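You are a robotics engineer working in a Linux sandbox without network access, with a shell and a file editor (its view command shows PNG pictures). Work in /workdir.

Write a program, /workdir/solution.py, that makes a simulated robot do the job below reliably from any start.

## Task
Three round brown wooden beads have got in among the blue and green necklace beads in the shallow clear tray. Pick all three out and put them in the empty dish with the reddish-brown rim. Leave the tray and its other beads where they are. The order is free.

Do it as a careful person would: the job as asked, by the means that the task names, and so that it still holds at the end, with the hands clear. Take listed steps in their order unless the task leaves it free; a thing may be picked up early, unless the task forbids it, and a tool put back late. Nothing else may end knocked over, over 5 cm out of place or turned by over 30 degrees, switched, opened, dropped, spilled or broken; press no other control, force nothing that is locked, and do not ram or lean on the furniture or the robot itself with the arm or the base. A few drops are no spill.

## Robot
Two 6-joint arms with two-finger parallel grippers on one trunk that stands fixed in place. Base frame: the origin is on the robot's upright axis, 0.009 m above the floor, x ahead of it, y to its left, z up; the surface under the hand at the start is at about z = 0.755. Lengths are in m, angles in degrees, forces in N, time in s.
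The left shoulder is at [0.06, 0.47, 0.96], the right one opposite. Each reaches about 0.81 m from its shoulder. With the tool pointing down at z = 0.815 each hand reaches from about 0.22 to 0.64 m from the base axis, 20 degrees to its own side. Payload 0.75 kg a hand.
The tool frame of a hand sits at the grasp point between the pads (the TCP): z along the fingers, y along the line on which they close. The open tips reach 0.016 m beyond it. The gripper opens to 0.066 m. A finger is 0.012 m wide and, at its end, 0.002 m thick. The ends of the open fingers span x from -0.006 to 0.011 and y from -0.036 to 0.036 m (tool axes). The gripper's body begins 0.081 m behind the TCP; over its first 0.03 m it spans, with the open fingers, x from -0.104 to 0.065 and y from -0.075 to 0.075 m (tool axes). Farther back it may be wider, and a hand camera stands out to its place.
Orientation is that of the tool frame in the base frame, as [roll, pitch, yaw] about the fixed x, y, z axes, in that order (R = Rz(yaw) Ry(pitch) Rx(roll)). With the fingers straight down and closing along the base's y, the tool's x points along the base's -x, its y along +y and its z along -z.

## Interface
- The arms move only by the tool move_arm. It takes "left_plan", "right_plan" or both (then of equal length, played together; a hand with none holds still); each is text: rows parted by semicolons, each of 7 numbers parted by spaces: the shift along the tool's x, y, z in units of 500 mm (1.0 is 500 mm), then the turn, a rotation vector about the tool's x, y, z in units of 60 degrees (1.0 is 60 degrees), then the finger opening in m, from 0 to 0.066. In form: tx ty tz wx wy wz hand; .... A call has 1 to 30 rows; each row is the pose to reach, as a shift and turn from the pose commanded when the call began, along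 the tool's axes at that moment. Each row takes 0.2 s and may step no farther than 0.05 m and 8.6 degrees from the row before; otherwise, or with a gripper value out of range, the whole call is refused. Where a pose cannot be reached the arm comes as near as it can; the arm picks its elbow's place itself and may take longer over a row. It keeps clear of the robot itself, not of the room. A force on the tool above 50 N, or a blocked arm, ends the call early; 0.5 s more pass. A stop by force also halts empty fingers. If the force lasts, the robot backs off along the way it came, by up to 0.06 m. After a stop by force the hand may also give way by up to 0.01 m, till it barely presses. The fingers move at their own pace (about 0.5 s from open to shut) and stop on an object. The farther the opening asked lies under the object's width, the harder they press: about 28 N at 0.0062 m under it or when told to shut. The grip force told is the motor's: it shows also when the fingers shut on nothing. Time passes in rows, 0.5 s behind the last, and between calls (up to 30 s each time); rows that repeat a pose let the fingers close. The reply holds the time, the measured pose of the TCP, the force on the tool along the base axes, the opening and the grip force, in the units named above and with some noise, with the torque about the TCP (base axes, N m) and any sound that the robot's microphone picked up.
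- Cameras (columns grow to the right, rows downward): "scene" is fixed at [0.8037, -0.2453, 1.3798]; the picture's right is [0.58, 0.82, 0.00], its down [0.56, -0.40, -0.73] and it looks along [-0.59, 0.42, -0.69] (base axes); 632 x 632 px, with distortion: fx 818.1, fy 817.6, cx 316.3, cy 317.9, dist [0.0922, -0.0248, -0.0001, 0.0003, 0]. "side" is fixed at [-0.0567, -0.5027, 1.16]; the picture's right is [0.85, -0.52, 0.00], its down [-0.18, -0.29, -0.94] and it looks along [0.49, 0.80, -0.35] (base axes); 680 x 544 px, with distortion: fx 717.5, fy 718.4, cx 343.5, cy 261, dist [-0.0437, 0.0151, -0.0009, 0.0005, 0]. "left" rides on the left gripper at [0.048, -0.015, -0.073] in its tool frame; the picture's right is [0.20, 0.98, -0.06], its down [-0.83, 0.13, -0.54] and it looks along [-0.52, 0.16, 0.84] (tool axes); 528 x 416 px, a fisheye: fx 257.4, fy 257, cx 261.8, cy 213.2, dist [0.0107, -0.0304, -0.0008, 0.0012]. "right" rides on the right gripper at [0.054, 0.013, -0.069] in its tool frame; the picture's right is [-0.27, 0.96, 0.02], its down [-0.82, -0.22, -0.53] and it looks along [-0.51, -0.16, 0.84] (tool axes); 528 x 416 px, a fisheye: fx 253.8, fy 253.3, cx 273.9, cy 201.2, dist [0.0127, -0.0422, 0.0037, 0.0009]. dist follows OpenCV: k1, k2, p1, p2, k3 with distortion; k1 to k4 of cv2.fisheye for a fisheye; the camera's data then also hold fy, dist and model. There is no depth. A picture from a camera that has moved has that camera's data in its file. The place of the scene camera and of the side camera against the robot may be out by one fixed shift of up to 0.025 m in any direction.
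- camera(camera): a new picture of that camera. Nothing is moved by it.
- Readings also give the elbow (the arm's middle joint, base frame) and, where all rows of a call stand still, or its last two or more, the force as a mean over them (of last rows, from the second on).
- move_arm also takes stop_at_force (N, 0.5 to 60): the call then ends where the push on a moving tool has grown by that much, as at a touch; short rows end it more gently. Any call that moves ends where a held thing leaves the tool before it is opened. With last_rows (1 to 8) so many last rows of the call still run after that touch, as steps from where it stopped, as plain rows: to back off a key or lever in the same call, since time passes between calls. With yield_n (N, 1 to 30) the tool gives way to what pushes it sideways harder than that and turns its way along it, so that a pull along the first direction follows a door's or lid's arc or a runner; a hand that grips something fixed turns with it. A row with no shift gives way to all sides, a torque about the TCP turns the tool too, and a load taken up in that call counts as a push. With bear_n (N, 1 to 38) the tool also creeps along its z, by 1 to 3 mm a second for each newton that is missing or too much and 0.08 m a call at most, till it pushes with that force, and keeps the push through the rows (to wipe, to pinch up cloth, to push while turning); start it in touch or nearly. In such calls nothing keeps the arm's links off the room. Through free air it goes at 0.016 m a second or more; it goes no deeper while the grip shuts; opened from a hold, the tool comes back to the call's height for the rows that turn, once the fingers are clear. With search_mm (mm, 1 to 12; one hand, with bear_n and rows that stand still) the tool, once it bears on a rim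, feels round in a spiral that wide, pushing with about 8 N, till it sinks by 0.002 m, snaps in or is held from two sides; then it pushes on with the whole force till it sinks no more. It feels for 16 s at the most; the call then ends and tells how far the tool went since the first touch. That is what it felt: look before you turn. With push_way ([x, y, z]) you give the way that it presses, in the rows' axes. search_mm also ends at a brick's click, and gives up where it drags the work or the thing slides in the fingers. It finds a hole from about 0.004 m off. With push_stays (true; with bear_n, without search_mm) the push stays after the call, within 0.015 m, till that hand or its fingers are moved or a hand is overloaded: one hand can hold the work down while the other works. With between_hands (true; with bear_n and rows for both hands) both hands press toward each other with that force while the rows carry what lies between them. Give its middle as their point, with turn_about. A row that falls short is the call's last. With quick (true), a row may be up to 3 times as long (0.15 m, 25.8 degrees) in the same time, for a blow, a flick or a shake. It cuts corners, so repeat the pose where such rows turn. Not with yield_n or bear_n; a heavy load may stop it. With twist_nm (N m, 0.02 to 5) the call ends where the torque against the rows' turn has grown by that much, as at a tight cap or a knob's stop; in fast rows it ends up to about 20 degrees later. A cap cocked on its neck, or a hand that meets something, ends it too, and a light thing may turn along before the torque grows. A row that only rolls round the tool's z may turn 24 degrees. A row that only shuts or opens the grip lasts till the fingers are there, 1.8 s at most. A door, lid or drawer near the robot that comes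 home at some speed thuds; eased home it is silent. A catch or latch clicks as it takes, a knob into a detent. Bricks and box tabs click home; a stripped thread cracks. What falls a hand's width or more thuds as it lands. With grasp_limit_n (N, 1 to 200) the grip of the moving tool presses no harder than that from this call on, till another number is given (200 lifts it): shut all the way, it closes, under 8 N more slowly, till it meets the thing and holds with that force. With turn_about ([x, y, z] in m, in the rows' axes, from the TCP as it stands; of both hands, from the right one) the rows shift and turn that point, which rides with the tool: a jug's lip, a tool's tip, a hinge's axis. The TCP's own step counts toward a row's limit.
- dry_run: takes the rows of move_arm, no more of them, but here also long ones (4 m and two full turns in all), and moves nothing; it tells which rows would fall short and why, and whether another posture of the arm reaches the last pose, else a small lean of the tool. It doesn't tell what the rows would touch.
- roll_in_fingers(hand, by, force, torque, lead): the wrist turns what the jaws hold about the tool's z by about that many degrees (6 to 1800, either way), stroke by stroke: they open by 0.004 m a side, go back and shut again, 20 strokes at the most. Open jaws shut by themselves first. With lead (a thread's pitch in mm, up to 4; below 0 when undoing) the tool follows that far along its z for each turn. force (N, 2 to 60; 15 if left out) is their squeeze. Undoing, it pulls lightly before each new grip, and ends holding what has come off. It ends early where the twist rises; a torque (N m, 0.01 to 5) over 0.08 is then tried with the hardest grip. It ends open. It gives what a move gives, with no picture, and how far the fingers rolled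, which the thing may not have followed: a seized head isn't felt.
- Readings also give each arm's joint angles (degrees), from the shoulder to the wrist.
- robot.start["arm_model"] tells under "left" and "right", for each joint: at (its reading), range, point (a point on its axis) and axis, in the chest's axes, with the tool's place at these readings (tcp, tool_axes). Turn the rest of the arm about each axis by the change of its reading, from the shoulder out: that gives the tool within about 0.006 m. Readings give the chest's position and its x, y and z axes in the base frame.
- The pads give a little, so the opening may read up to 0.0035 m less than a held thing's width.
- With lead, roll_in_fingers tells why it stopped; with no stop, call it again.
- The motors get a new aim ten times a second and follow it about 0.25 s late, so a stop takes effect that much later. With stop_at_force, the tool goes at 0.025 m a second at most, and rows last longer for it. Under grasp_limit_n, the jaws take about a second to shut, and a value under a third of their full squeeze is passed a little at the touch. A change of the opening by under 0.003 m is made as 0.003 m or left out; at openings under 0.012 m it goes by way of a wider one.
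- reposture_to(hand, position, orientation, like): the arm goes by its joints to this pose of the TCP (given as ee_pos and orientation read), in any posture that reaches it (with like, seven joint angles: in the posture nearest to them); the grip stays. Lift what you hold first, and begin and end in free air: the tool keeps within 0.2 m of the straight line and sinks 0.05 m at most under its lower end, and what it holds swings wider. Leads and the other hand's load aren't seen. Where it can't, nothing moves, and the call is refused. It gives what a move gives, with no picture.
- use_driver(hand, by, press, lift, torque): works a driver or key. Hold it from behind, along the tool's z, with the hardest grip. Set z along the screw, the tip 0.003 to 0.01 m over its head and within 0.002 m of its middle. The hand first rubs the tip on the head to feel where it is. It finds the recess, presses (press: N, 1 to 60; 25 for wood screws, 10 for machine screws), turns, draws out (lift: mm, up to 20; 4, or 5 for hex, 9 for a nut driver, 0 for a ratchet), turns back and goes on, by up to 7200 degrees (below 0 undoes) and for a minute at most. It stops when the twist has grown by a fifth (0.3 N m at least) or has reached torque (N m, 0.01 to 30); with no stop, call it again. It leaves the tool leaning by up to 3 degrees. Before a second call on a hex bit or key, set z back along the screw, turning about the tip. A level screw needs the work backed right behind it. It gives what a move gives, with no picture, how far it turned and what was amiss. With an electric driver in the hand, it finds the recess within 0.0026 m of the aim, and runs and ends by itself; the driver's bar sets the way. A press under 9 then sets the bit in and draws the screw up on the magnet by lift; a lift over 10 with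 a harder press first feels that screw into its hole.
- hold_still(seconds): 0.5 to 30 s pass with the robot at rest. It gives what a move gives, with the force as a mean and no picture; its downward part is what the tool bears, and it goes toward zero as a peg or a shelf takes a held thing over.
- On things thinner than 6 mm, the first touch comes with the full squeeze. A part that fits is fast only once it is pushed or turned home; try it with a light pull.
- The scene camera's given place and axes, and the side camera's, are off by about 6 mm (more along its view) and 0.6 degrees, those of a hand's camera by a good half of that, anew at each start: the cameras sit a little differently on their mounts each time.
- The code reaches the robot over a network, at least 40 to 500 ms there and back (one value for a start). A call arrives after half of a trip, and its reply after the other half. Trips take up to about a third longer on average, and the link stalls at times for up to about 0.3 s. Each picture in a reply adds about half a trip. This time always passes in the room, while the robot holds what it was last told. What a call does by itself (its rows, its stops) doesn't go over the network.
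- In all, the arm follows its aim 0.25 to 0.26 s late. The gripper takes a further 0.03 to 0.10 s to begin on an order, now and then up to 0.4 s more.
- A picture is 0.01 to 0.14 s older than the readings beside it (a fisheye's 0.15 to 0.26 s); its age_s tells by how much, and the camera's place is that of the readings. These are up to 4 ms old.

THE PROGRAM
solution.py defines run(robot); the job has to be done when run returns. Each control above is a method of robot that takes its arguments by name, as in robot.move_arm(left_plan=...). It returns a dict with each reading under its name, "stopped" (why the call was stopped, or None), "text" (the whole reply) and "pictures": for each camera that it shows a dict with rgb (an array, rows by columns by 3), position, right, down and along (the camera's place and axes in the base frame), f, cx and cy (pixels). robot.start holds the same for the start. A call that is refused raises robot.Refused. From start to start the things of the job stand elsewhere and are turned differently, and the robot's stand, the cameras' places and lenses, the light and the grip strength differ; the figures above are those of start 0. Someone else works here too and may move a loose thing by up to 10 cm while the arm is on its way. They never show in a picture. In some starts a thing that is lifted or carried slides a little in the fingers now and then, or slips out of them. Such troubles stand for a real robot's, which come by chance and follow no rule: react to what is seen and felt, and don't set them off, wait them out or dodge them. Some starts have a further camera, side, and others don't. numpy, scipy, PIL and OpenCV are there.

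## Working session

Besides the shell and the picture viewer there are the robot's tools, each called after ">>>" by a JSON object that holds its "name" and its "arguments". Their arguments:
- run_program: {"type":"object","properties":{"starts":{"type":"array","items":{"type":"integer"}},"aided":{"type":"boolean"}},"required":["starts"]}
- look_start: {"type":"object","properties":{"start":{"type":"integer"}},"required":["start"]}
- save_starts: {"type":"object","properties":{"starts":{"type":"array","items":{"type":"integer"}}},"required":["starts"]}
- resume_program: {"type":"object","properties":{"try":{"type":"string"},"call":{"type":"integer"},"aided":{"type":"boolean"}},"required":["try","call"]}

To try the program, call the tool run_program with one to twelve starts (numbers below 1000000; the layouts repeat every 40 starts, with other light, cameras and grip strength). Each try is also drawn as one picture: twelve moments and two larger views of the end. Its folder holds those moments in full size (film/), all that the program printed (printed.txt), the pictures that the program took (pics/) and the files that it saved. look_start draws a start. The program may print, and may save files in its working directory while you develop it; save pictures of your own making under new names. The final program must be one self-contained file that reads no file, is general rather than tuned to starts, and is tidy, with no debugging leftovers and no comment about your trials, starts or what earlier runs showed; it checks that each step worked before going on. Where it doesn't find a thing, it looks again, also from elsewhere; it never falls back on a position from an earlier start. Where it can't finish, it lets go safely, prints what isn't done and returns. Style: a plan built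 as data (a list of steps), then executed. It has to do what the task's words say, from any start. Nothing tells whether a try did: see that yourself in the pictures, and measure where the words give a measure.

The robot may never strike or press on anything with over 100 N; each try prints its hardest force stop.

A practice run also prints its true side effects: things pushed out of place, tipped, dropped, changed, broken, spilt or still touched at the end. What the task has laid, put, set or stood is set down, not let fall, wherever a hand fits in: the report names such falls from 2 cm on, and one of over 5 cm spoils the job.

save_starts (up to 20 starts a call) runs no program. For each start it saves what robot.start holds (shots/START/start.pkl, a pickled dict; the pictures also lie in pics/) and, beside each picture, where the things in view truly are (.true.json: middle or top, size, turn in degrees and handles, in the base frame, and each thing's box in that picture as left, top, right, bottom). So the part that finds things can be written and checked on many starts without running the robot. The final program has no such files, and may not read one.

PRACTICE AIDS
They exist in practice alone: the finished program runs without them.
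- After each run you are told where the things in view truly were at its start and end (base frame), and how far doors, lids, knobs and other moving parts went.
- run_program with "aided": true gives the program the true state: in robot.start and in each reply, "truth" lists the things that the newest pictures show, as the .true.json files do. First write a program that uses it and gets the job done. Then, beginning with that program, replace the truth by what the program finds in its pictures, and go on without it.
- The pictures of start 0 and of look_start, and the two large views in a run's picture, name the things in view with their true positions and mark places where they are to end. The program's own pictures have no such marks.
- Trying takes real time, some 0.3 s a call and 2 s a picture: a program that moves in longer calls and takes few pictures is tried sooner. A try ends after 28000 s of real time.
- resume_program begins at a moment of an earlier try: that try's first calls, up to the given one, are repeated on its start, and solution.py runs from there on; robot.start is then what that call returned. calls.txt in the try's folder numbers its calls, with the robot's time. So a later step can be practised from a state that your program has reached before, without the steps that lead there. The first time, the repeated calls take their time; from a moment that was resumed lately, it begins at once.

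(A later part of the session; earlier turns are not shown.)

```bash
cd /workdir/dev; cat src/2_vision.py src/4_plan.py
```

```text
# ---------------------------------------------------------------- pictures

class View:
    """A picture with its camera. Colours are given relative to the bench top."""

    def __init__(self, picture):
        self.place = np.array(picture["position"], float)
        self.axes = orthonormal(np.array([picture[k] for k in ("right", "down", "along")], float).T)
        self.f = float(picture["f"])
        self.focal = np.array([self.f, picture.get("fy", self.f)])
        self.centre = np.array([picture["cx"], picture["cy"]], float)
        self.dist = np.array(picture.get("dist", np.zeros(5)), float)
        self.fisheye = picture.get("model") == "fisheye"
        rgb = np.asarray(picture["rgb"], np.float32)
        some = rgb[::4, ::4].reshape(-1, 3)
        light = some.mean(1)
        bench = some[(light > 0.5 * np.percentile(light, 95)) & (some.max(1) < 252)]
        self.rgb = rgb / (np.median(bench if len(bench) > 50 else some, axis=0) + 1)

    def at(self, pose):
        """The same picture with the camera at another pose."""
        view = copy(self)
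        view.place, view.axes = pose
        return view

    def _bent(self, angle):
        return angle * np.polyval([*self.dist[3::-1], 1], angle * angle)

    def ray(self, pixel):
        """Direction in which a pixel looks."""
        xy = (np.asarray(pixel, float) - self.centre) / self.focal
        if self.fisheye:
            r = max(length(xy), 1e-9)
            angles = np.linspace(0, 1.3, 700)
            angle = np.interp(r, np.maximum.accumulate(self._bent(angles)), angles)
            return self.axes @ np.r_[xy * np.sin(angle) / r, np.cos(angle)]
        xy = cv2.undistortPoints(xy.reshape(1, 1, 2), np.eye(3), self.dist).ravel()
        return self.axes @ unit(np.r_[xy, 1])

    def pixels(self, rays):
        """Pixels that look in the given directions."""
        x, y, z = np.moveaxis(np.asarray(rays, float) @ self.axes, -1, 0)
        if self.fisheye:
            r = np.maximum(np.hypot(x, y), 1e-12)
            angle = np.arctan2(r, z)
            gain = np.where(angle < 1.3, self._bent(angle), 10 * angle) / r
            u, v = x * gain, y * gain
        else:
            z = np.maximum(z, 1e-6)
            x, y = np.clip(x / z, -1, 1), np.clip(y / z, -1, 1)
            k1, k2, p1, p2, k3 = self.dist
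            r2 = x * x + y * y
            gain = 1 + r2 * (k1 + r2 * (k2 + r2 * k3))
            u = x * gain + 2 * p1 * x * y + p2 * (r2 + 2 * x * x)
            v = y * gain + 2 * p2 * x * y + p1 * (r2 + 2 * y * y)
        return np.stack([u, v], -1) * self.focal + self.centre

    def on_level(self, ray, height):
        return self.place + ray * (height - self.place[2]) / min(ray[2], -1e-3)

    def map_pixels(self, middle, span, cell):
        """Pixels of a level square grid around a point; rows go along y, columns along x."""
        steps = np.arange(-round(span / cell), round(span / cell) + 1) * cell
        x, y = np.meshgrid(steps, steps)
        return self.pixels(middle + np.stack([x, y, 0 * x], -1) - self.place)


def take_view(robot, camera):
    return View(robot.camera(camera=camera)["pictures"][camera])


def sample(image, pixels):
    pixels = np.asarray(pixels, np.float32)
    grid = pixels.reshape(-1, pixels.shape[-2], 2)
    values = cv2.remap(image, grid[..., 0], grid[..., 1], cv2.INTER_LINEAR)
    return values.reshape(pixels.shape[:-1] + image.shape[2:])


def log_colours(view):
    return np.moveaxis(np.log(cv2.GaussianBlur(view.rgb, (0, 0), 0.7) + 0.05), -1, 0)


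# A round brown patch: direction, half angle, share of its outline seen, and whether it stands free.
Disc = namedtuple("Disc", "ray angle support free")


def fit_disc(view, brown, ray, radius):
    """Refine a disc on its outline; gives direction, radius in pixels and support, or None."""
    spokes = circle(48)
    for spread in (0.6, 0.25):
        across = cross_axes(ray) / view.f
        low, high = radius * (1 - 0.6 * spread) - 0.5, radius * (1 + spread) + 1
        steps = np.arange(low - 2.5, high + 2.5, 0.25)
        pixels = view.pixels(ray + (spokes[:, None] * steps[:, None]) @ across)
        colour, tint = sample(view.rgb, pixels), sample(brown, pixels)
        slope = length(ndimage.gaussian_filter1d(colour, 2, axis=1, order=1))[:, 8:-8]
        inner, outer = tint[:, :-16], tint[:, 16:]
        edge = slope >= ndimage.maximum_filter1d(slope, 5, axis=1)
        edge &= (inner > 0.25) & (colour[:, 16:].mean(2) > 0.3)
        edge[:, [0, -1]] = False
        strength = edge * slope * np.clip(inner - outer - 0.08, 0, 0.3)
        outline = (spokes * steps[8:-8][strength.argmax(1), None])[strength.max(1) > 5e-4]
        found = best_circle(outline, low, high, 0.35 + 0.025 * radius)
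        if found is None:
            return None
        middle, radius, on = found
        ray = unit(ray + middle @ across)
    face = ray + (spokes[:, None] * radius * np.array([[0.25], [0.5], [0.7]])) @ across
    if (sample(brown, view.pixels(face)) > 0.27).mean() < 0.45:
        return None
    return ray, radius, on.sum() / len(spokes)


def find_discs(view, support):
    """All round brown patches of a bead's possible size in the picture."""
    smallest, largest = 3.5, 34.0
    r, g, b = log_colours(view)
    brown = np.minimum(r - b, 3.5 * np.minimum(r - g, g - b))
    mask = brown > 0.3
    holes = ndimage.label(~mask)[0]
    mask |= (np.bincount(holes.ravel()) < 90)[holes]
    depth = cv2.distanceTransform(mask.astype(np.uint8), cv2.DIST_L2, 5)
    peaks = (depth >= ndimage.maximum_filter(depth, 5)) & (depth > 0.55 * smallest) & (depth < largest)
    rows, columns = np.nonzero(peaks)
    discs, tried = [], []
    for i in np.argsort(-depth[rows, columns])[:600]:
        pixel, size = np.array([columns[i], rows[i]], float), float(depth[rows[i], columns[i]])
        if any(np.hypot(*(pixel - other)) < reach for other, reach in tried):
            continue
        tried.append((pixel, size))
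        found = fit_disc(view, brown, view.ray(pixel), max(size, smallest))
        if found is None:
            continue
        ray, radius, share = found
        if share < support or not smallest <= radius <= largest:
            continue
        if all(length(ray - disc.ray) > 0.6 * disc.angle for disc in discs):
            cores = ndimage.label(depth > min(0.5 * radius, 0.9 * size))[0]
            free = (cores == cores[rows[i], columns[i]]).sum() < 4.5 * radius ** 2
            discs.append(Disc(ray, np.arctan(radius / view.f), share, free))
            tried.append((view.pixels(ray), 0.9 * radius))
    return discs


def disc_on_level(view, disc, height):
    """Place and width of a disc if its middle lies at the given height."""
    place = view.on_level(disc.ray, height)
    return place, 2 * np.sin(disc.angle) * length(place - view.place)


def beads_in(view, height, width, support):
    """Place and disc of each brown patch that has a wooden bead's size at that height."""
    found = [(*disc_on_level(view, disc, height), disc) for disc in find_discs(view, support)]
    return [(place, disc) for place, size, disc in found if 0.8 < size / width < 1.22]


def trace_bead(view, place, width):
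    """A bead's place, corrected across the line of sight by its dark outline, or None.
    Unlike the search by colour, this also works in the hand's shadow."""
    cell, half, spokes = 0.00025, 70, circle(48)
    across = cross_axes(place - view.place) * cell
    grid = np.mgrid[-half:half + 1, -half:half + 1].T
    patch = np.log(sample(view.rgb, view.pixels(place - view.place + grid @ across)) + 0.1)
    slopes = np.dstack(np.gradient(cv2.GaussianBlur(patch[..., 1:].mean(2), (0, 0), 1.5))[::-1])

    def rises(middles, radii):
        """How much lighter it gets straight outward, for each middle, radius and spoke."""
        slope = sample(slopes, half + middles[..., None, None, :] + radii[:, None, None] * spokes)
        return (slope * spokes).sum(-1) - np.abs((slope * spokes[:, ::-1] * [1, -1]).sum(-1))

    middles, radii = np.mgrid[-20:21, -20:21].reshape(2, -1).T, width / 2 / cell + np.arange(-3, 4)
    scores = np.sqrt(np.maximum(rises(middles, radii), 0.01)).sum(-1)
    i, j = np.unravel_index(scores.argmax(), scores.shape)
    bulges = np.arange(-4, 4.1, 0.25)
    rise = rises(middles[i], radii[j] + bulges)
    bulge = bulges[rise.argmax(0)]
    clear = (rise.max(0) > 0.03) & (np.abs(bulge) < bulges[-1])
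    red, _, blue = np.median(sample(patch, half + middles[i] + 0.45 * radii[j] * spokes), axis=0)
    if clear.mean() < 0.5 or red - blue < 0.04:
        return None
    x, y = spokes.T
    terms, weights = np.c_[x, y, x * x, y * y, x * y], clear * np.minimum(rise.max(0) / 0.08, 1)
    fit = least_squares(lambda p: np.r_[weights * (terms @ p - bulge), 0.5 * p[2:]], np.zeros(5), loss="soft_l1").x
    return place + (middles[i] + fit[:2]) @ across


def in_workspace(places):
    places = np.asarray(places)
    return (places[..., 0] > 0.15) & (places[..., 0] < 1.0) & (np.abs(places[..., 1]) < 0.9)


Group = namedtuple("Group", "middle score")


def find_bead_groups(views, heights, ignored):
    """Groups of beads at any of the heights, scored by how well the cameras agree on them.
    For each view, ignored lists the rings within which nothing counts."""
    seen = [(i, view, disc) for i, (view, rings) in enumerate(zip(views, ignored))
            for disc in find_discs(view, 0.5) if disc.free
            if all(apart(view.on_level(disc.ray, ring.middle[2]), ring.middle) > ring.radius for ring in rings)]
    if not seen:
        return []
    camera = np.array([i for i, _, _ in seen])
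    support = np.array([disc.support for _, _, disc in seen])
    groups = []
    for height in heights:
        places, widths = map(np.array, zip(*[disc_on_level(v, d, height) for _, v, d in seen]))
        weights = support * in_workspace(places) * np.exp(-0.5 * (np.log(widths / BEAD_WIDTH) / 0.15) ** 2)
        for seed in places[weights > 0.3]:
            near = (apart(places, seed) < 0.09) & (weights > 0.2)
            parts = [near & (camera == i) for i in np.unique(camera[near])]
            middles = np.array([places[part].mean(0) for part in parts])
            votes = np.array([np.sort(weights[part])[-BEAD_COUNT:].sum() for part in parts])
            middle = votes @ middles / votes.sum()
            groups.append(Group(middle, votes @ np.exp(-0.5 * (apart(middles, middle) / 0.03) ** 2)))
    return groups


# The dish's rim: middle, radius and the share of it that was seen.
Ring = namedtuple("Ring", "middle radius score")


def find_ring(view, middle, span, cell, radii=DISH_RADII):
    """Best reddish ring with a pale inside, in the level plane through middle."""
    r, g, b = log_colours(view)
    red = np.clip((r - g - 0.06) / 0.12, 0, 1) * (r > np.log(0.38)) * (r - b > 0.8 * (r - g))
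    flat = sample(red.astype(np.float32), view.map_pixels(middle, span + radii[1], cell))
    flat = cv2.morphologyEx(flat, cv2.MORPH_TOPHAT, np.ones((int(0.014 / cell) | 1,) * 2, np.uint8))
    half = int(radii[1] / cell) + 4
    distance = np.hypot(*np.mgrid[-half:half + 1, -half:half + 1]) * cell

    def band(radius):
        weights = np.exp(-0.5 * ((distance - radius) / (0.0003 + 0.5 * cell)) ** 2)
        return (weights / weights.sum()).astype(np.float32)

    best = Ring(middle, radii[0], 0.0)
    for radius in np.arange(radii[0], radii[1], 0.6 * cell):
        scores = cv2.filter2D(flat, -1, band(radius) - band(radius - 0.004 - cell),
                              borderType=cv2.BORDER_CONSTANT)
        _, score, _, at = cv2.minMaxLoc(scores)
        if score > best.score:
            best = Ring(middle + np.r_[(np.array(at) - len(flat) // 2) * cell, 0], radius, score)
    return best


def bare_bench(view):
    """Mask of the pixels well away from the black fingers and the wooden beads."""
    r, g, b = log_colours(view)
    hidden = ((g < np.log(0.45)) | (r - b > 0.3)).astype(np.uint8)
    hidden = cv2.morphologyEx(hidden, cv2.MORPH_OPEN, np.ones((9, 9), np.uint8))
    return 1 - cv2.dilate(hidden, np.ones((7, 7), np.uint8)).astype(np.float32)


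def blend(views, feature, middle, span, cell):
    """Mean over the views of a feature image, mapped onto a level grid."""
    total, count = 0, 0.3
    for view in views:
        pixels = view.map_pixels(middle, span, cell)
        seen = sample(bare_bench(view), pixels)
        total, count = total + seen * sample(feature(view), pixels), count + seen
    return total / count


def thin_lines(view):
    """Strength of the fine dark or bright lines by which a clear rim shows."""
    grey = np.log(cv2.GaussianBlur(view.rgb.mean(2), (0, 0), 0.6) + 0.05)
    smooth = cv2.medianBlur(cv2.medianBlur(grey, 5), 5)
    return np.clip((smooth - grey) / 0.07, 0, 1) + 0.4 * np.clip((grey - smooth) / 0.05, 0, 1)


def blueness(view):
    r, g, b = log_colours(view)
    tint = np.clip(((g + b) / 2 - r) * 300 + 128, 0, 255).astype(np.uint8)
    return np.clip((tint.astype(np.float32) - cv2.medianBlur(tint, 61)) / 40, -0.2, 1)


Tray = namedtuple("Tray", "corners score")


def find_tray(views, middle, bead_width):
    """Best rectangle of thin lines around middle, in the level plane through it."""
    cell = 0.0008
    lines = cv2.GaussianBlur(blend(views, thin_lines, middle, 0.105, cell), (0, 0), 0.8)
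    lines -= cv2.GaussianBlur(lines, (0, 0), 5)
    mid = len(lines) // 2
    lengths, widths = (np.arange(int(low * bead_width / cell), int(high * bead_width / cell) + 1)
                       for low, high in (TRAY_LENGTHS, TRAY_WIDTHS))

    def side_pairs(image, extent, distances):
        along = np.sqrt(np.maximum(cv2.blur(image, (int(extent), 1)), 0))
        return np.stack([np.roll(along, d // 2, 0) + np.roll(along, d // 2 - d, 0) for d in distances])

    def best_at(degrees):
        matrix = cv2.getRotationMatrix2D((mid, mid), float(degrees), 1)
        image = cv2.warpAffine(lines, matrix, lines.shape)
        long_sides = side_pairs(image, lengths[0], widths)
        short_sides = side_pairs(image.T.copy(), widths[0], lengths).transpose(0, 2, 1)
        top, left = mid - widths[0] // 2, mid - lengths[0] // 2
        scores = (long_sides.max(0) + short_sides.max(0))[top:-top, left:-left]
        row, column = np.add(np.unravel_index(scores.argmax(), scores.shape), (top, left))
        size = np.array([lengths[short_sides[:, row, column].argmax()],
                         widths[long_sides[:, row, column].argmax()]])
        corners = [column, row] - size // 2 + size * np.array([[0, 0], [1, 0], [1, 1], [0, 1]])
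        corners = middle + np.c_[(corners - mid) @ matrix[:, :2] * cell, np.zeros(4)]
        return Tray(corners, scores.max() / 4)

    rough = max(np.arange(0, 180, 2.0), key=lambda degrees: best_at(degrees).score)
    return max((best_at(rough + step) for step in np.arange(-1.5, 2, 0.5)), key=lambda tray: tray.score)


def find_small_beads(views, middle):
    """The blue and green beads on the floor through middle, as rows of x, y, z and radius."""
    cell = 0.0005
    tint = blend(views, blueness, middle + 0.0035 * UP, 0.07, cell)
    depth = cv2.distanceTransform((cv2.GaussianBlur(tint, (0, 0), 1.2) > 0.33).astype(np.uint8),
                                  cv2.DIST_L2, 5) * cell
    spheres = []
    while depth.max() > 0.0015 and len(spheres) < 40:
        _, radius, _, at = cv2.minMaxLoc(depth)
        radius = float(np.clip(radius, 0.0028, 0.005))
        spheres.append([*(middle[:2] + (np.array(at) - len(depth) // 2) * cell), middle[2] + radius, radius])
        cv2.circle(depth, at, round(1.4 * radius / cell), 0, -1)
    return np.reshape(spheres, (-1, 4))


def finger_outline(gap, side):
    """Points and tangents of a fingertip's outline as the hand camera sees it, in the tool frame."""
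    back = np.linspace(0.002, 0.028, 10)
    edges = [((TIP_X[1], TIP_THICKNESS), (BACK_EDGE_SLOPE, BACK_SLOPE, -1), back, 1),
             ((TIP_X[0], 0), (1, 0, 0), np.linspace(0.0012, np.ptp(TIP_X) - 0.0012, 6), 1),
             ((TIP_X[0], 0), (-EDGE_SLOPE, FACE_SLOPE, -1), back, -1)]
    points = [[x, y + gap / 2, TIP_Z] + np.outer(steps, way) for (x, y), way, steps, _ in edges]
    tangents = [np.tile(way, (len(steps), 1)) * sense * side for _, way, steps, sense in edges]
    return np.concatenate(points) * [1, side, 1], np.concatenate(tangents) * [1, side, 1]


def fit_fingers(view, gap):
    """Shift and turn of a hand camera (given in the tool frame) that fit its fingertips, or None."""
    def project(points, change):
        return view.pixels((points - view.place - change[:3]) @ turn(change[3:]))

    def misses(change):
        return np.concatenate([((project(points, change) - found) * normals).sum(1)
                               for points, found, normals in edges])

    grey = view.rgb.mean(2)
    capped = np.minimum(grey, 0.7)
    shifts = np.mgrid[-42:43:1.5, -42:43:1.5].reshape(2, -1).T[:, None]
    steps = np.arange(-5, 5.1, 0.1)
    change, leeway = np.zeros(6), np.array([0.003] * 3 + [0.3 * DEG] * 3)
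    for round_ in range(3):
        edges = []
        for side in (-1, 1):
            points, tangents = finger_outline(gap, side)
            pixels = project(points, change)
            normals = unit(project(points + 1e-4 * tangents, change) - pixels)[:, ::-1] * [1, -1]
            if round_ == 0:
                contrast = (sample(capped, pixels + shifts + 2 * normals)
                            - sample(capped, pixels + shifts - 2 * normals))
                pixels = pixels + shifts[contrast.mean(1).argmax()]
            profiles = sample(grey, pixels[:, None] + normals[:, None] * steps[:, None])
            rise = ndimage.gaussian_filter1d(profiles, 7, axis=1, order=1)
            clear = profiles[:, -1] - profiles[:, 0] > 0.3
            if clear.sum() < 15:
                return None
            found = pixels + normals * steps[rise.argmax(1), None]
            edges.append((points[clear], found[clear], normals[clear]))
        change = least_squares(lambda c: np.r_[misses(c) / 0.3, c / leeway], change,
                               loss="soft_l1", f_scale=2, x_scale=leeway).x
    return change if np.percentile(np.abs(misses(change)), 80) < 0.7 else None


# ---------------------------------------------------------------- room for the fingers

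def balls(middles, radius):
    middles = np.reshape(middles, (-1, 3))
    return np.c_[middles, np.full(len(middles), radius)]


def wall_balls(rim):
    """Small balls that fill the wall under the points of a rim."""
    return balls([rim - depth * UP for depth in (0, 0.004, 0.008)], 0.0008)


def tray_rim(tray):
    return np.concatenate([np.linspace(a, b, 45) for a, b in zip(tray.corners, np.roll(tray.corners, 1, 0))])


def dish_rim(dish):
    return dish.middle + np.c_[circle(150) * dish.radius, np.zeros(150)]


def finger_room(places, axes, gaps, obstacles):
    """For each pose of the pinch point, the least distance from the obstacles (balls) to the wedges
    that the fingers sweep between the two gaps."""
    obstacles = obstacles[apart(obstacles, places.mean(0)) < 0.035 + np.ptp(places, axis=0).max()]
    if not len(obstacles):
        return np.ones(len(places))
    x, y, z = np.moveaxis((obstacles[:, :3] - places[:, None]) @ axes + PINCH, -1, 0)
    back = np.maximum(TIP_Z - z, 0)
    outside = np.stack([
        (np.abs(x - PINCH[0]) - np.ptp(TIP_X) / 2 - EDGE_SLOPE * back) / np.hypot(1, EDGE_SLOPE),
        np.maximum(min(gaps) / 2 - np.abs(y),
                   (np.abs(y) - max(gaps) / 2 - TIP_THICKNESS - BACK_SLOPE * back) / np.hypot(1, BACK_SLOPE)),
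        z - TIP_Z], -1)
    distances = length(np.maximum(outside, 0)) + np.minimum(outside.max(-1), 0)
    return (distances - obstacles[:, 3]).min(1)


# The bead's place, the tool's axes, the bead's offset from the pinch point along them, and the opening.
Grasp = namedtuple("Grasp", "cost bead axes offset opening")


def best_grasp(arm, bead, width, obstacles, failed):
    """The grasp of a bead that leaves the most room to the groups of obstacles and is unlike
    the grasps that failed, or None."""
    attitudes = np.mgrid[-28:57:4, -30:31:6, -120:121:10].reshape(3, -1).T * DEG
    axes = arm.axes(bead, attitudes)
    room = arm.hand_room(bead, axes, bead[2])
    awkwardness = attitudes ** 2 @ (0.35, 0.35, 0.015) + axes[:, 2, 1] ** 2 + risk(room / 8)
    for grasp in failed:
        if length(grasp.bead - bead) < width / 2:
            awkwardness += 0.2 + 0.5 * np.exp(-4 * ((axes - grasp.axes) ** 2).sum((1, 2)))
    able = np.isfinite(arm.strain(bead, axes) + arm.strain(bead - RUN_UP * axes[..., 2], axes)) & (room > 0)
    if not able.any():
        return None
    awkwardness, axes = awkwardness[able], axes[able]
    grasps = []
    for across, deeper, margin in product((-0.002, 0, 0.002), (0, 0.0015), (0.0017, 0.0028, 0.004)):
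        offset, opening = np.array([across, 0, -deeper]), width + 2 * margin
        places = bead - axes @ offset
        tips = np.array(list(product(TIP_X, (-opening / 2, opening / 2), [TIP_Z]))) - PINCH
        floor_room = places[:, 2] + (axes[:, 2] @ tips.T).min(1) - bead[2] + width / 2
        costs = awkwardness + 0.5 * risk(floor_room) + 2 * risk(margin) + 50 * abs(across) - 70 * deeper
        costs += np.maximum(arm.strain(places, axes), arm.strain(places - RUN_UP * axes[..., 2], axes))
        for group in obstacles:
            costs += risk(finger_room(places, axes, (width, opening), group))
        grasps.append(Grasp(costs.min(), bead, axes[costs.argmin()], offset, opening))
    return min(grasps, key=lambda grasp: grasp.cost)


def free_spot(arm, dish, others, width):
    """The pose that puts a bead on the dish's floor, or None. It is within easy reach, clear of
    the rim and of the beads already there, and leaves such spots for the beads still to come."""
    offsets = np.concatenate([circle(16) * dish.radius * share for share in (0.2, 0.33, 0.45)])
    poses = list(filter(None, (arm.facing(dish.middle + [*offset, width / 2 - DISH_DEPTH]) for offset in offsets)))
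    if not poses:
        return None
    spots, axes = map(np.array, zip(*poses))

    def crowding(obstacles):
        return risk(finger_room(spots, axes, (0, width + RELEASE), obstacles) / 3)

    costs = arm.strain(spots, axes) + 2 * crowding(wall_balls(dish_rim(dish))) + crowding(balls(others, width / 2))
    clashes = np.array([crowding(balls(spot, width / 2)) for spot in spots])
    orders = np.transpose(list(product(range(len(spots)), repeat=max(1, BEAD_COUNT - len(others)))))
    totals = costs[orders].sum(0) + sum(clashes[first, later] for first, later in combinations(orders, 2))
    return poses[orders[0, totals.argmin()]]
```

```bash
cd /workdir/dev; cat src/9_dev.py; cat replay.py show.py dbg.sh build.py ed.py; head -60 ../runs/014_start770125/debug.txt
```

```text
# ---------------------------------------------------------------- DEV
import pickle, time, traceback
np.set_printoptions(precision=4, suppress=True, linewidth=220)
DEV = dict(n=0, misses=[], calls=0)


def dev_miss(name, miss):
    DEV["misses"].append(f"{DEV['calls']} {name}: {str(miss)[:70]}")


def dev_grasp(job, grasps):
    g = job.grasp
    for x in grasps:
        if x: print("grasp cost %.2f" % x.cost, job.arm.attitude(Pose(x.bead, x.axes)) / DEG, x.offset * 1e3, "open %.1f" % (x.opening * 1e3))
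    p = (g.bead - g.axes @ g.offset)[None]
    others = balls([b for b in job.beads if length(b - g.bead) > 1e-6], job.width / 2)
    print("room", [round(float(finger_room(p, g.axes[None], (job.width, g.opening), o)[0]) * 1e3, 1) for o in [*job.obstacles, others]])
    cell, span, ims = 0.0004, 0.085, []
    mid = job.group + TRAY_RIM * UP
    def px(q): return tuple(int(round(v)) for v in (np.asarray(q)[:2] - mid[:2] + span) / cell)
    for v in job.views:
        im = np.clip(sample(v.rgb, v.map_pixels(mid, span, cell)) * 200, 0, 255).astype(np.uint8)[:, :, ::-1].copy()
        for c in job.tray.corners: cv2.circle(im, px(c), 3, (0, 0, 255), 1)
        for c in tray_rim(job.tray)[::5]: cv2.circle(im, px(c), 1, (0, 0, 255), -1)
        for b in job.obstacles[1]:
            cv2.circle(im, px(v.on_level(unit(b[:3] - v.place), mid[2])), int(b[3] / cell), (255, 0, 255), 1)
        for s in (-1, 1):
            a, b = [p[0] + g.axes @ (np.array([x, s * g.opening / 2, TIP_Z]) - PINCH) for x in TIP_X]
            cv2.line(im, px(a), px(b), (0, 160, 0), 2)
        ims.append(im[::-1])
    DEV["n"] += 1
    cv2.imwrite(f"survey{DEV['n']}.jpg", np.hstack(ims))


class Recorder:
    def __init__(self, robot):
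        self.robot, self.start, self.Refused, self.log = robot, robot.start, robot.Refused, [("start", None, robot.start)]
        self.time = 0

    def move_arm(self, **kw):
        r = self.robot.move_arm(**kw)
        self.log.append(("move", kw, r))
        self.time = r["time_s"]; DEV["calls"] = len(self.log) - 1
        extra = [l for l in r["text"].split("\n") if not l.startswith(("time_s", "left", "right", "chest", "stops so far"))]
        if extra or r["stopped"]:
            print("!! call", len(self.log) - 1, r["stopped"], extra)
            if not r["stopped"]: DEV["misses"].append(f"call {len(self.log) - 1}: {str(extra)[:100]}")
        return r

    def camera(self, **kw):
        r = self.robot.camera(**kw)
        self.log.append(("cam", kw, r))
        return r


real_run = run


def run(robot):
    import contextlib, io
    rec, out = Recorder(robot), io.StringIO()
    try:
        with contextlib.redirect_stdout(out):
            real_run(rec)
    except Exception:
        print(traceback.format_exc())
    open("debug.txt", "w").write(out.getvalue())
    print(out.getvalue().splitlines()[-1])
    pickle.dump(rec.log, open("log.pkl", "wb"))
    print("SUMMARY calls", len(rec.log), "time", rec.time, "cpu %.0f" % time.process_time(), DEV["misses"])
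import pickle,importlib.util,io,contextlib,os
class Done(Exception): pass
class Fake:
    class Refused(Exception): pass
    def __init__(s,L): s.L,s.i,s.start=L,0,L[0][2]
    def nxt(s,k):
        s.i+=1
        if s.i>=len(s.L) or s.L[s.i][0]!=k: raise Done(s.i)
        return s.L[s.i][2]
    def move_arm(s,**kw): return s.nxt('move')
    def camera(s,**kw): return s.nxt('cam')
def load(run):
    sp=importlib.util.spec_from_file_location('m',f'/workdir/runs/{run}/solution.py'); m=importlib.util.module_from_spec(sp); sp.loader.exec_module(m)
    m.dev_grasp=lambda *a:None
    return m,Fake(pickle.load(open(f'/workdir/runs/{run}/log.pkl','rb')))
def play(m,f):
    try:
        with contextlib.redirect_stdout(io.StringIO()): m.real_run(f)
    except Done as e: print('diverged',e,len(f.L))
import pickle,sys
from sol import *
from mont import mont
run=sys.argv[1]; lo,hi=int(sys.argv[2]),int(sys.argv[3]); crop=len(sys.argv)>4
L=pickle.load(open(f'/workdir/runs/{run}/log.pkl','rb')); ims=[]
for i,(k,kw,r) in enumerate(L):
    if k=='cam' and lo<=i<=hi:
        p=r['pictures'][kw['camera']]; v=View(p); im=p['rgb'][:,:,::-1].copy(); z=2 if crop else 1
        im=cv2.resize(im,None,fx=z,fy=z,interpolation=cv2.INTER_CUBIC)
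        for d in find_discs(v,.35):
            a=unit(np.cross(d.ray,UP));b=np.cross(d.ray,a)
            for q in v.pixels(d.ray+np.tan(d.angle)*circle(24)@np.array([a,b])): cv2.circle(im,tuple(np.int32(np.round(((q+.5)*z-.5)*8)).tolist()),6,(0,255,0) if d.support>.55 else (0,0,255),-1,cv2.LINE_AA,3)
        if crop and kw['camera'] in('left','right'): im=im[200:600,330:730].copy()
        cv2.putText(im,str(i),(5,20),0,.6,(0,0,255),2); ims.append(im)
cv2.imwrite('/workdir/dev/a.png',mont(ims,4,None if crop else 440))
#!/bin/bash
# condensed debug log
grep -v "^ring\|^ \[\|^sightings\|^nearby\|^in dish\|^== [clgs]" /workdir/runs/$1/debug.txt | sed 's/^ *sight \[[^]]*\] *//; s/^ *sight \[[^]]*\] *//; s/ att .*//; s/np.float64//g; s/Ring(middle=array//' | cut -c1-130 | awk '/  lower/{printf "%s ", $NF; next} /^standoff/{sub("standoff ",""); sub(" miss",""); gsub("  *"," "); printf "%s ", $0; next} {print}'
import sys,glob,re
final=len(sys.argv)>1 and sys.argv[1]=='final'
parts=sorted(glob.glob('/workdir/dev/src/[1-5]_*.py'))
t=''.join(open(p).read() for p in parts)
clean=''.join(l for l in t.splitlines(True) if not l.rstrip().endswith('# DEV'))
dev=t+open('/workdir/dev/src/9_dev.py').read()
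if 'inject' in sys.argv: dev+=open('/workdir/dev/src/8_inject.py').read()
open('/workdir/dev/sol.py','w').write(dev)
if not (len(sys.argv)>1 and sys.argv[1]=='offline'):
    open('/workdir/solution.py','w').write(clean if final else dev)
def sub(p,*pairs):
    p='/workdir/dev/src/'+p
    t=open(p).read()
    for a,b in zip(pairs[::2],pairs[1::2]):
        assert t.count(a)==1,(p,a,t.count(a))
        t=t.replace(a,b)
    open(p,'w').write(t)
def between(p,a,b,new):
    p='/workdir/dev/src/'+p
    t=open(p).read()
    assert t.count(a)==1,(a,t.count(a))
    i=t.index(a); j=t.index(b,i+1)
    open(p,'w').write(t[:i]+new+t[j:])
== locate 0
rings [(array([ 0.4  , -0.08 ,  0.835]), 0.61), (array([ 0.376, -0.096,  0.835]), 0.54), (array([ 0.406, -0.094,  0.835]), 0.3), (array([ 0.394, -0.106,  0.835]), 0.44)]
group [0.622 0.109 0.82 ] dish Ring(middle=array([ 0.4  , -0.08 ,  0.835]), radius=np.float64(0.055999999999999994), score=0.610046923160553)
== choose the arm 0
arm left [np.float64(0.698), np.float64(0.837)]
== calibrate 2
nearby [0.6109 0.104  0.824 ]
nearby [0.6091 0.1041 0.82  ]
finger fits [[-0.9979  3.4831  2.265  -3.3953 -1.9402  2.0055]
 [-1.0538  3.35    2.2714 -4.5544 -1.0381  1.3695]]
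sightings [[0, 1, 2], [0, 2, 1], [0, 1, 2], [0, 1, 2], [0, 2, 1], [0, 1, 2]]
fit [[0.5724 0.1193 0.7722]
 [0.6048 0.1436 0.7714]
 [0.5898 0.1048 0.7717]] w 18.11 [-0.0008  1.7563  2.8658 -0.0479  2.1423  0.5356] [-3.0495  0.1451 -0.5319] scatter 0.85
== inspect the dish 17
ring Ring(middle=array([ 0.367 , -0.0785,  0.7868]), radius=np.float64(0.053899999999999976), score=0.6255127787590027)
ring Ring(middle=array([ 0.366 , -0.0755,  0.7868]), radius=np.float64(0.053899999999999976), score=0.7198359370231628)
dish [ 0.367  -0.0768  0.7875] scatter 1.19
in dish Ring(middle=array([ 0.367 , -0.0768,  0.7875]), radius=np.float64(0.053505018106125055), score=0.8904301524162292) []
== survey 21
nearby [0.5897 0.1226 0.7718]
sightings [[0, 1, 2], [0, 2, 1], [0, 2, 1]]
fit [[0.5731 0.119  0.7719]
 [0.5906 0.1044 0.7716]
 [0.6055 0.1433 0.7713]] w 18.08 [-0.0008  1.7563  2.8658 -0.0479  2.1423  0.5356] [-3.0495  0.1451 -0.5319] scatter 0.51
tray score 0.52 small 12
== choose a grasp 29
grasp cost 0.67 [12. -6. 50.] [0. 0. 0.] open 26.1
grasp cost 1.15 [ 16. -18.  40.] [2. 0. 0.] open 23.7
grasp cost 1.14 [12. 18. 90.] [-2.  0.  0.] open 23.7
room [3.9, 2.0, 1.2]
== close in 29
    sight [-0.7  0.3 -0.3]     sight [ 0.6  0.3 -0.1] standoff 0.03 miss [-1.   0.6  0.5] att [-0.8 -0.2  0.1] [-1  1 -1  1  1 -1]
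    sight [-0.1  0.1 -0.1] standoff 0.015 miss [ 1.1 -1.1  1.6] att [-0.   0.6 -0.3] [ 1  1 -1  1 -1 -1]
    sight [ 0.2 -0.2  0.2] standoff 0.015 miss [ 1.2 -1.4 -0.1] att [0.  0.6 0.3] [ 1  1 -1  1 -1  1]
    sight [ 0.   0.2 -0.2] standoff 0.015 miss [-0.1  1.3 -2. ] att [-0.6  0.2 -0.1] [ 1  1 -1  1  1 -1]
    sight [-0.   0.2 -0.2] standoff 0.015 miss [-2.8  1.1 -0.7] att [-0.5 -0.8 -0.1] [ 1  1 -1 -1  1  1]
    sight [ 0.2 -0.3  0.3] standoff 0.015 miss [-0.9  0.6 -0.6] att [-0.4 -0.6 -0.2] [ 1  1 -1 -1  1  1]
    sight [0.3 0.  0.1] standoff 0.007 miss [0.4 0.1 0.5] att [-0.3 -0.5  0.4] [ 1  1 -1 -1  1  1]
    sight [0.3 0.1 0. ] standoff 0.0 miss [-0.6  1.1  0.5] att [-0.5 -0.8  0.1] [ 1  1 -1 -1  1 -1]
== grip 47
!! call 49 stopped in row 2 (left hand): the held thing left the tool; the commanded pose is now the measured one ['stopped in row 2 (left hand): the held thing left the tool; the commanded pose is now the measured one']
grip: stopped in row 2 (left hand): the held thing left the tool; the commanded pose is now the measured one
== recover 49
== survey 50
nearby [0.5908 0.1168 0.7716]
sightings [[0, 1, 2], [0, 2, 1], [2, 0, 1]]
fit [[0.573  0.1037 0.773 ]
 [0.5909 0.1023 0.7727]
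 [0.6053 0.1409 0.7724]] w 17.94 [-0.0008  1.7563  2.8658 -0.0479  2.1423  0.5356] [-3.0495  0.1451 -0.5319] scatter 0.57
tray score 0.53 small 12
== choose a grasp 57
grasp cost 3.53 [ 24. -18. -80.] [-2.  0.  0.] open 21.3
grasp cost 1.45 [ 16. -12. -50.] [0. 0. 0.] open 23.5
grasp cost 1.49 [12. 18. 90.] [-2.  0.  0.] open 21.3
room [3.9, 1.5, 0.8]
== close in 57
    sight [ 0.2 -1.5  0.4]     sight [-0.1 -0.5  0.1] standoff 0.03 miss [-0.2 -1.  -0.1] att [-0.  -0.3  0.4] [ 1  1 -1  1  1  1]
    sight [ 0.1 -0.4  0.1] standoff 0.015 miss [ 0.1 -1.6 -0.4] att [ 0.1 -0.6  0.1] [ 1  1 -1  1  1  1]
    sight [ 0.2 -0.4  0.2] standoff 0.015 miss [0.4 0.  0.1] att [-0.  -0.6  0.1] [ 1  1 -1  1  1  1]
```

View /workdir/dev/b.png

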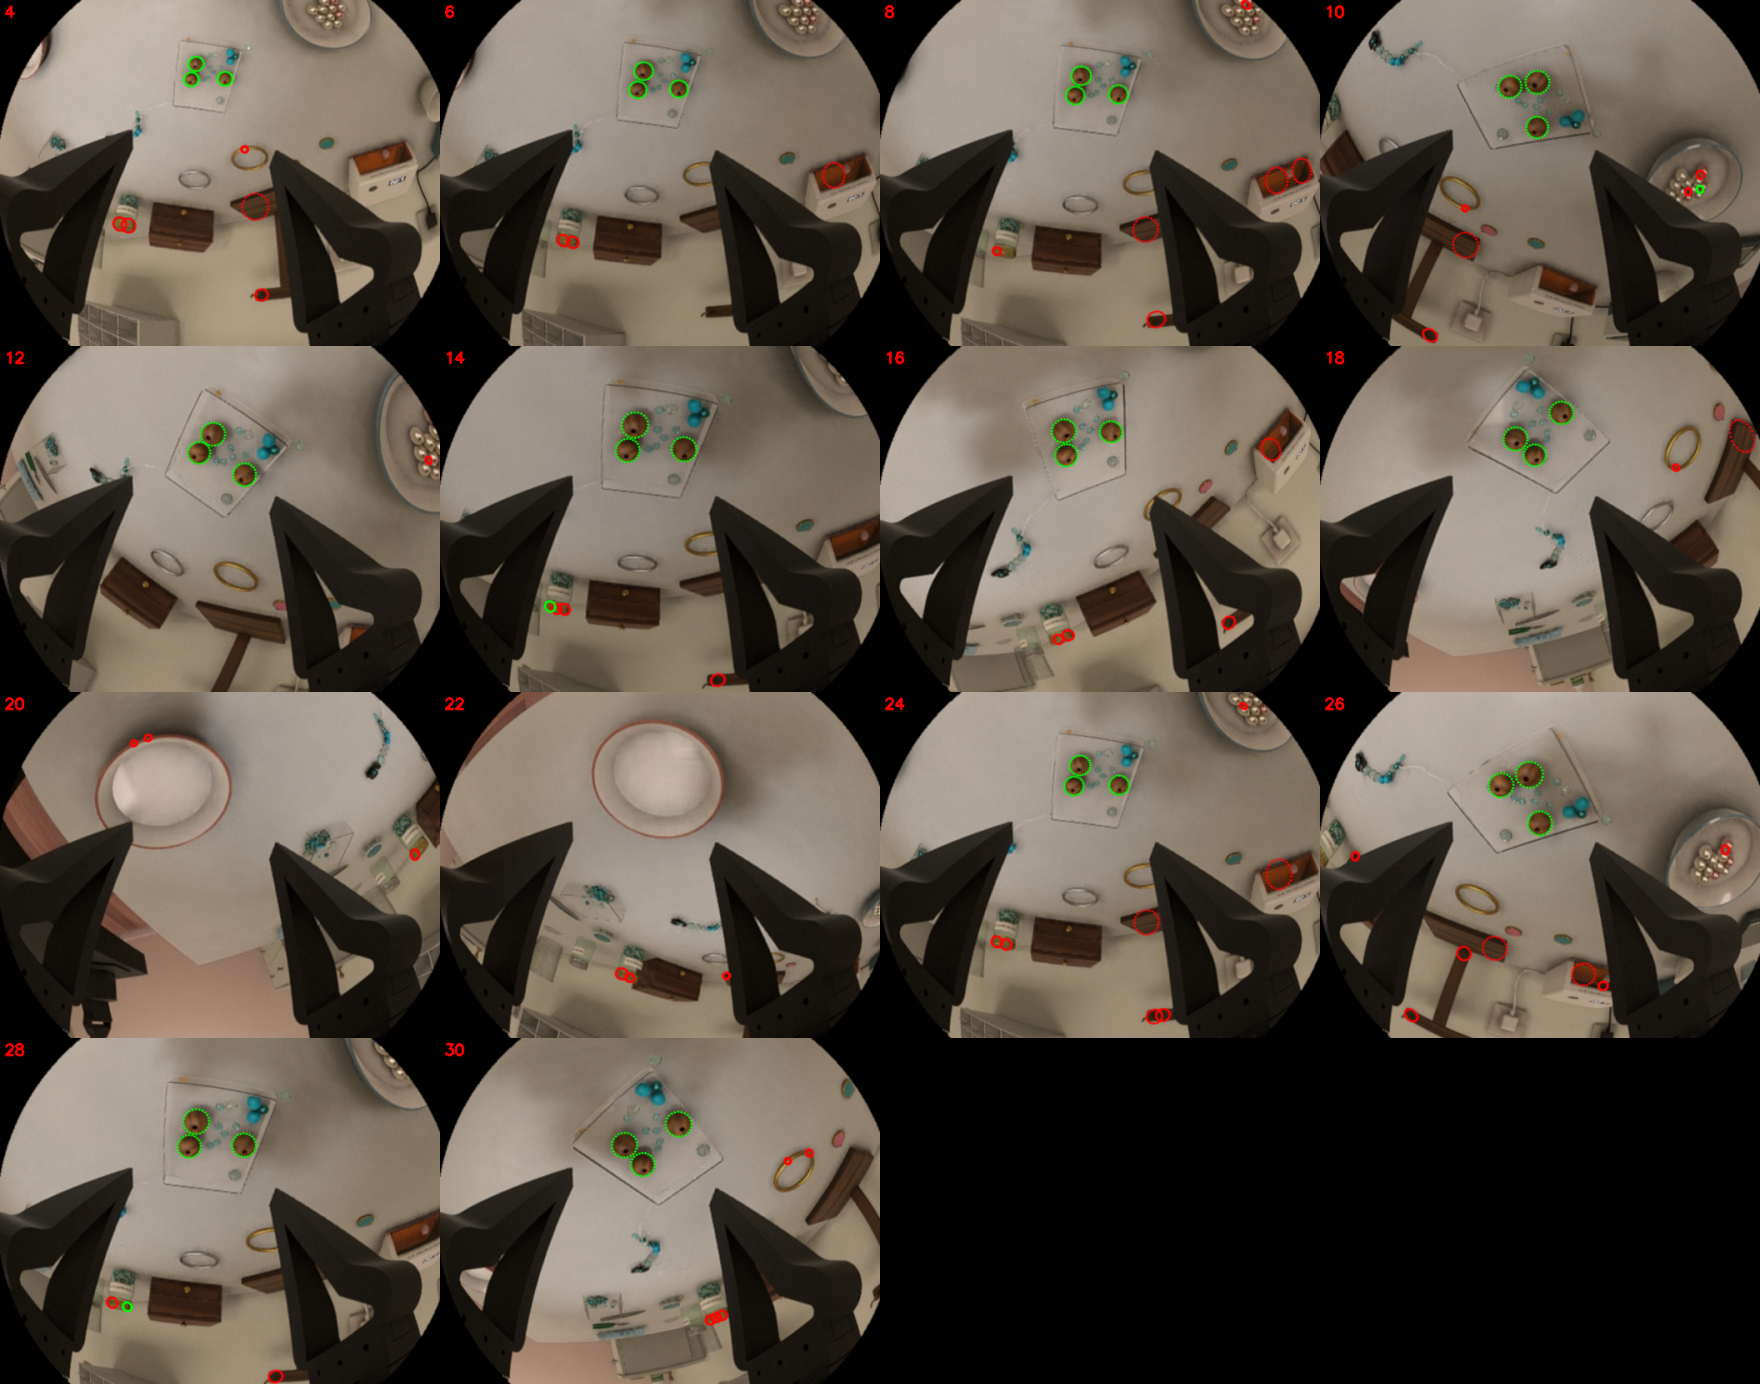

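```bash
cd /workdir/runs; for d in 01[0-4]_start*; do echo -n "$d: "; python3 - $d <<'E'
import sys,re
t=open(sys.argv[1]+'/debug.txt').read()
m=re.search(r'finger fits (\[\[.*?\]\])',t,re.S); f=re.sub(r'\s+',' ',m.group(1)) if m else ''
import numpy as np
a=np.array([float(x) for x in re.findall(r'-?\d+\.\d*',f)]).reshape(-1,6).mean(0).round(1)
m=re.search(r'w (\S+) (\[.*?\]) (\[.*?\]) scatter (\S+)',t)
e=np.array([float(x) for x in re.findall(r'-?\d+\.\d*',m.group(2)+m.group(3))]).round(1)
print(re.search(r'arm (\w)',t).group(1),a,e,m.group(4))
E
done
```

```text
010_start10: 0 [ 2.   5.1 -6.  -6.5  1.   1.9] [ 0.   0.3 -1.   4.4  0.8 -0.8 -0.  -0.4  0.4] 0.76
010_start12: 0 [-2.8 -4.8  6.2 -6.1  2.9  5.2] [-0.   0.3  0.6  0.   0.1 -1.5  0.   0.5  0. ] 0.14
010_start18: 0 [-0.6  0.  -3.   0.6 -0.6 -1.7] [-0.   0.5 -1.1 -0.6  1.2 -1.2  0.2 -0.2  0. ] 0.26
010_start6: 0 [-7.7 -0.8  1.2 -1.8 -0.5 -3. ] [-0.   2.   0.4  0.8  1.6  2.1 -1.3  0.5  0.2] 0.33
011_start51: 0 [-0.6  0.2  0.9 -0.2 -2.  -0.2] [ 0.   0.3 -0.6 -2.1 -1.8 -5.7 -0.3  0.1 -0. ] 0.28
011_start54: 0 [ 1.9 -3.4 -1.3 -0.9 -4.8  6. ] [-0.   0.4  0.5 -1.2  0.6  0.3 -0.7 -0.  -0. ] 0.16
011_start55: 0 [ 2.1  2.2 -2.8  0.8  1.5  0.3] [-0.   0.7 -0.1  4.5 -0.4 -0.4  0.3  0.2  0.3] 0.25
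011_start56: 0 [ 2.5 -1.7 -1.3  0.6  5.7  5.3] [ 0.   0.1 -0.3  6.  -1.6  2.6  0.5  0.1 -0.2] 0.26
011_start59: 0 [ 0.2  0.2 -1.4  0.1 -2.6  1. ] [ 0.   0.1 -1.3  1.3 -0.6  1.9  0.2  0.  -0.1] 0.32
011_start60: 0 [-1.5 -0.8  0.7  1.3 -5.5  3.1] [-0.   0.8  0.4  1.3 -2.   0.3 -0.1 -0.2  0. ] 0.29
011_start62: 0 [ 1.9 -3.2 -3.6  1.3 -0.7  3.1] [ 0.   0.  -0.9 -1.2 -1.1  3.2  0.5 -0.3  0. ] 0.20
011_start64: 0 [ 0.4 -0.4 -1.3  2.1 -0.6 -1.3] [ 0.  -0.8  0.5  2.2 -0.9  1.4  0.1 -0.2 -0. ] 0.16
011_start65: 0 [ 4.1  3.5  1.6 -6.9  4.8  0.5] [-0.  -0.9  0.7 -3.3 -0.9  4.1  0.7  0.1 -0.2] 1.12
011_start69: 0 [ 0.1 -0.7 -1.1 -3.3  0.3  6.4] [ 0.   2.  -0.7 -0.8  0.6 -3.3 -0.2  0.2  0.4] 0.34
012_start104: 0 [-0.2 -2.1  2.2 -1.4 -1.4  2.7] [-0.  -0.1 -0.5  2.2 -0.6  1.9  0.4  0.   0. ] 0.17
012_start33: 0 [-2.2 -0.6 -2.8 -1.8 -2.4  0.6] [-0.   0.1  0.1  3.1 -0.6 -0.1  0.1  0.1  0.2] 0.14
012_start34: 0 [ 2.3 -5.4 -1.6  0.6  3.  -1.2] [-0.   3.   0.2 -3.4 -0.5 -1.2 -0.5  0.5  0.6] 0.56
012_start36: 0 [ 3.7 -0.8 -4.6  4.   3.3 -3.7] [-0.  -0.4 -0.4 -2.3  3.1 -6.4 -0.1 -0.4 -0.1] 0.16
012_start39: 0 [ 0.4  4.2 -0.2 -6.4  3.5  1.6] [-0.   1.6 -1.3  4.3  2.8 -3.1 -0.1 -0.   0.2] 0.37
012_start42: 0 [-4.9  2.3  6.2 -8.3 -8.4  7.4] [-0.   0.2  0.6 -3.1  0.4  1.8 -0.3  0.   0.1] 0.33
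012_start47: 0 [ 5.1 -2.2 -8.3 -3.   2.1  0.3] [ 0.   0.5 -0.3  0.6  1.3 -1.8 -0.6  0.6  0.2] 0.34
012_start75: 0 [-1.1  4.1  2.6  0.6 -1.2  7.2] [-0.   2.9 -1.8 -2.3  1.   1.9 -1.  -0.2  0.5] 0.40
012_start96: 0 [ 2.   1.1  0.1  3.2  1.5 -1.8] [-0.   0.  -0.5  6.2 -1.3  0.4 -0.   0.   0. ] 0.18
013_start40: 0 [-5.8  0.3  8.1  1.6 -3.4  0.3] [-0.   1.8 -1.   1.2 -1.3  1.7 -0.4  0.2  0.3] 0.26
013_start43: 0 [-3.4  1.7 -2.4 -4.2 -0.3  5.2] [-0.  -0.  -0.3  0.8 -0.6  0.3 -0.   0.2 -0.1] 0.16
013_start45: 0 [ 0.2  0.2  0.7 -1.3  5.1  4.2] [-0.   0.4  0.   0.1  2.6 -4.  -0.  -0.3  0.1] 0.25
013_start57: 0 [-4.4 -1.6  0.8 -1.8  0.2  7. ] [ 0.   1.  -0.2  4.   1.9 -3.3  0.3  0.1  0.2] 0.18
013_start58: 0 [-0.4  0.1 -2.5 -8.4 -1.7  8.7] [-0.   0.9  0.1 -0.6  0.6 -3.2 -0.6  0.1  0.2] 0.29
013_start61: 0 [-1.2  2.2  0.5 -1.6  3.3  1. ] [-0.  -0.1 -0.5  1.   3.   0.1  0.8  0.2  0.1] 0.17
013_start66: 0 [-4.3 -2.5 -0.9  3.  -5.8 -0.2] [-0.   0.5  0.1  3.  -0.4 -0.4 -0.1  0.   0. ] 0.15
013_start71: 0 [ 1.   0.  -0.5 -0.8  1.9  0.8] [-0.  -0.4 -0.9  0.9 -1.1 -0.5  0.1 -0.3  0. ] 0.21
013_start72: 0 [-2.9 -0.3  6.4 -1.2 -2.8 -1.6] [ 0.  -0.1  0.2  4.8  1.5 -0.4  0.2  0.5  0.1] 0.15
013_start77: 0 [-0.2 -0.8  1.4 -2.6  3.2  3.4] [-0.   0.8  0.  -0.5  0.9  0.9 -0.3 -0.1  0.4] 0.25
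013_start94: 0 [ 2.2 -0.9 -3.7 -2.9  1.1  5.2] [-0.   1.2 -0.3 -1.4  1.4 -0.6 -0.3  0.3  0.2] 0.10
013_start99: 0 [-3.4 -0.8  1.9 -5.   1.5  0.8] [ 0.  -1.5 -0.6  1.2 -0.7  1.1  0.6 -0.  -0.1] 0.25
014_start1009: 0 [ 3.3 -1.3 -1.9 -1.6  3.9 -2.6] [-0.   1.2  1.  -1.4 -0.4  1.3 -1.2  0.5  0.4] 0.79
014_start150030: 0 [-2.1 -3.1 -1.1 -4.8  4.1 -0. ] [ 0.   2.7  0.4  0.5  1.7  1.5 -0.8  0.5 -0.8] 0.62
014_start20417: 0 [-1.7  2.9  4.9 -1.2 -2.8 -2.1] [ 0.   0.9 -0.8  4.   2.  -2.7  0.6  0.5  0. ] 0.23
014_start27183: 0 [-0.4 -3.2  2.   2.2  0.1 -0.9] [ 0.   1.1 -0.1 -0.8  0.7 -2.2  0.1  0.4  0.2] 0.22
014_start314159: 0 [-2.8  2.1  2.  -2.3 -4.4  9. ] [-0.   2.8  0.   4.1  1.7 -1.6 -0.2  0.  -0.1] 0.51
014_start333333: 0 [-1.9 -2.4 -2.5 -3.7  2.1  0.8] [-0.   0.1 -0.6  0.3  0.5  0.7  0.1 -0.2 -0.1] 0.10
014_start4242: 0 [ 0.2 -0.7  0.1 -2.6  5.  -1.8] [ 0.   0.7  0.4 -3.1  0.9  1.7 -0.4  0.1 -0.1] 0.26
014_start517281: 0 [ 9.4  3.7 -5.7  0.8 -4.2 -3.4] [-0.  -0.6  0.2  2.6 -3.  -1.2  0.1  0.2 -0.2] 0.22
014_start68012: 0 [-0.2 -2.8  1.7 -3.1 -0.1  5.9] [ 0.  -0.  -0.   0.1  0.7 -0.6 -0.   0.1 -0. ] 0.19
014_start770125: 0 [-1.   3.4  2.3 -4.  -1.5  1.7] [-0.   1.8  2.9 -0.   2.1  0.5 -3.   0.1 -0.5] 0.85
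014_start8808: 0 [ 0.7  3.9  1.1 -0.9 -3.2  1.1] [ 0.   0.2 -0.2 -0.3 -0.4  2.9  0.3 -0.1 -0. ] 0.20
014_start912346: 0 [-1.   2.8 -5.3  1.8 -4.8 -2.5] [ 0.  -0.7  0.5  3.  -0.4 -1.4 -0.   0.1 -0. ] 0.09
```

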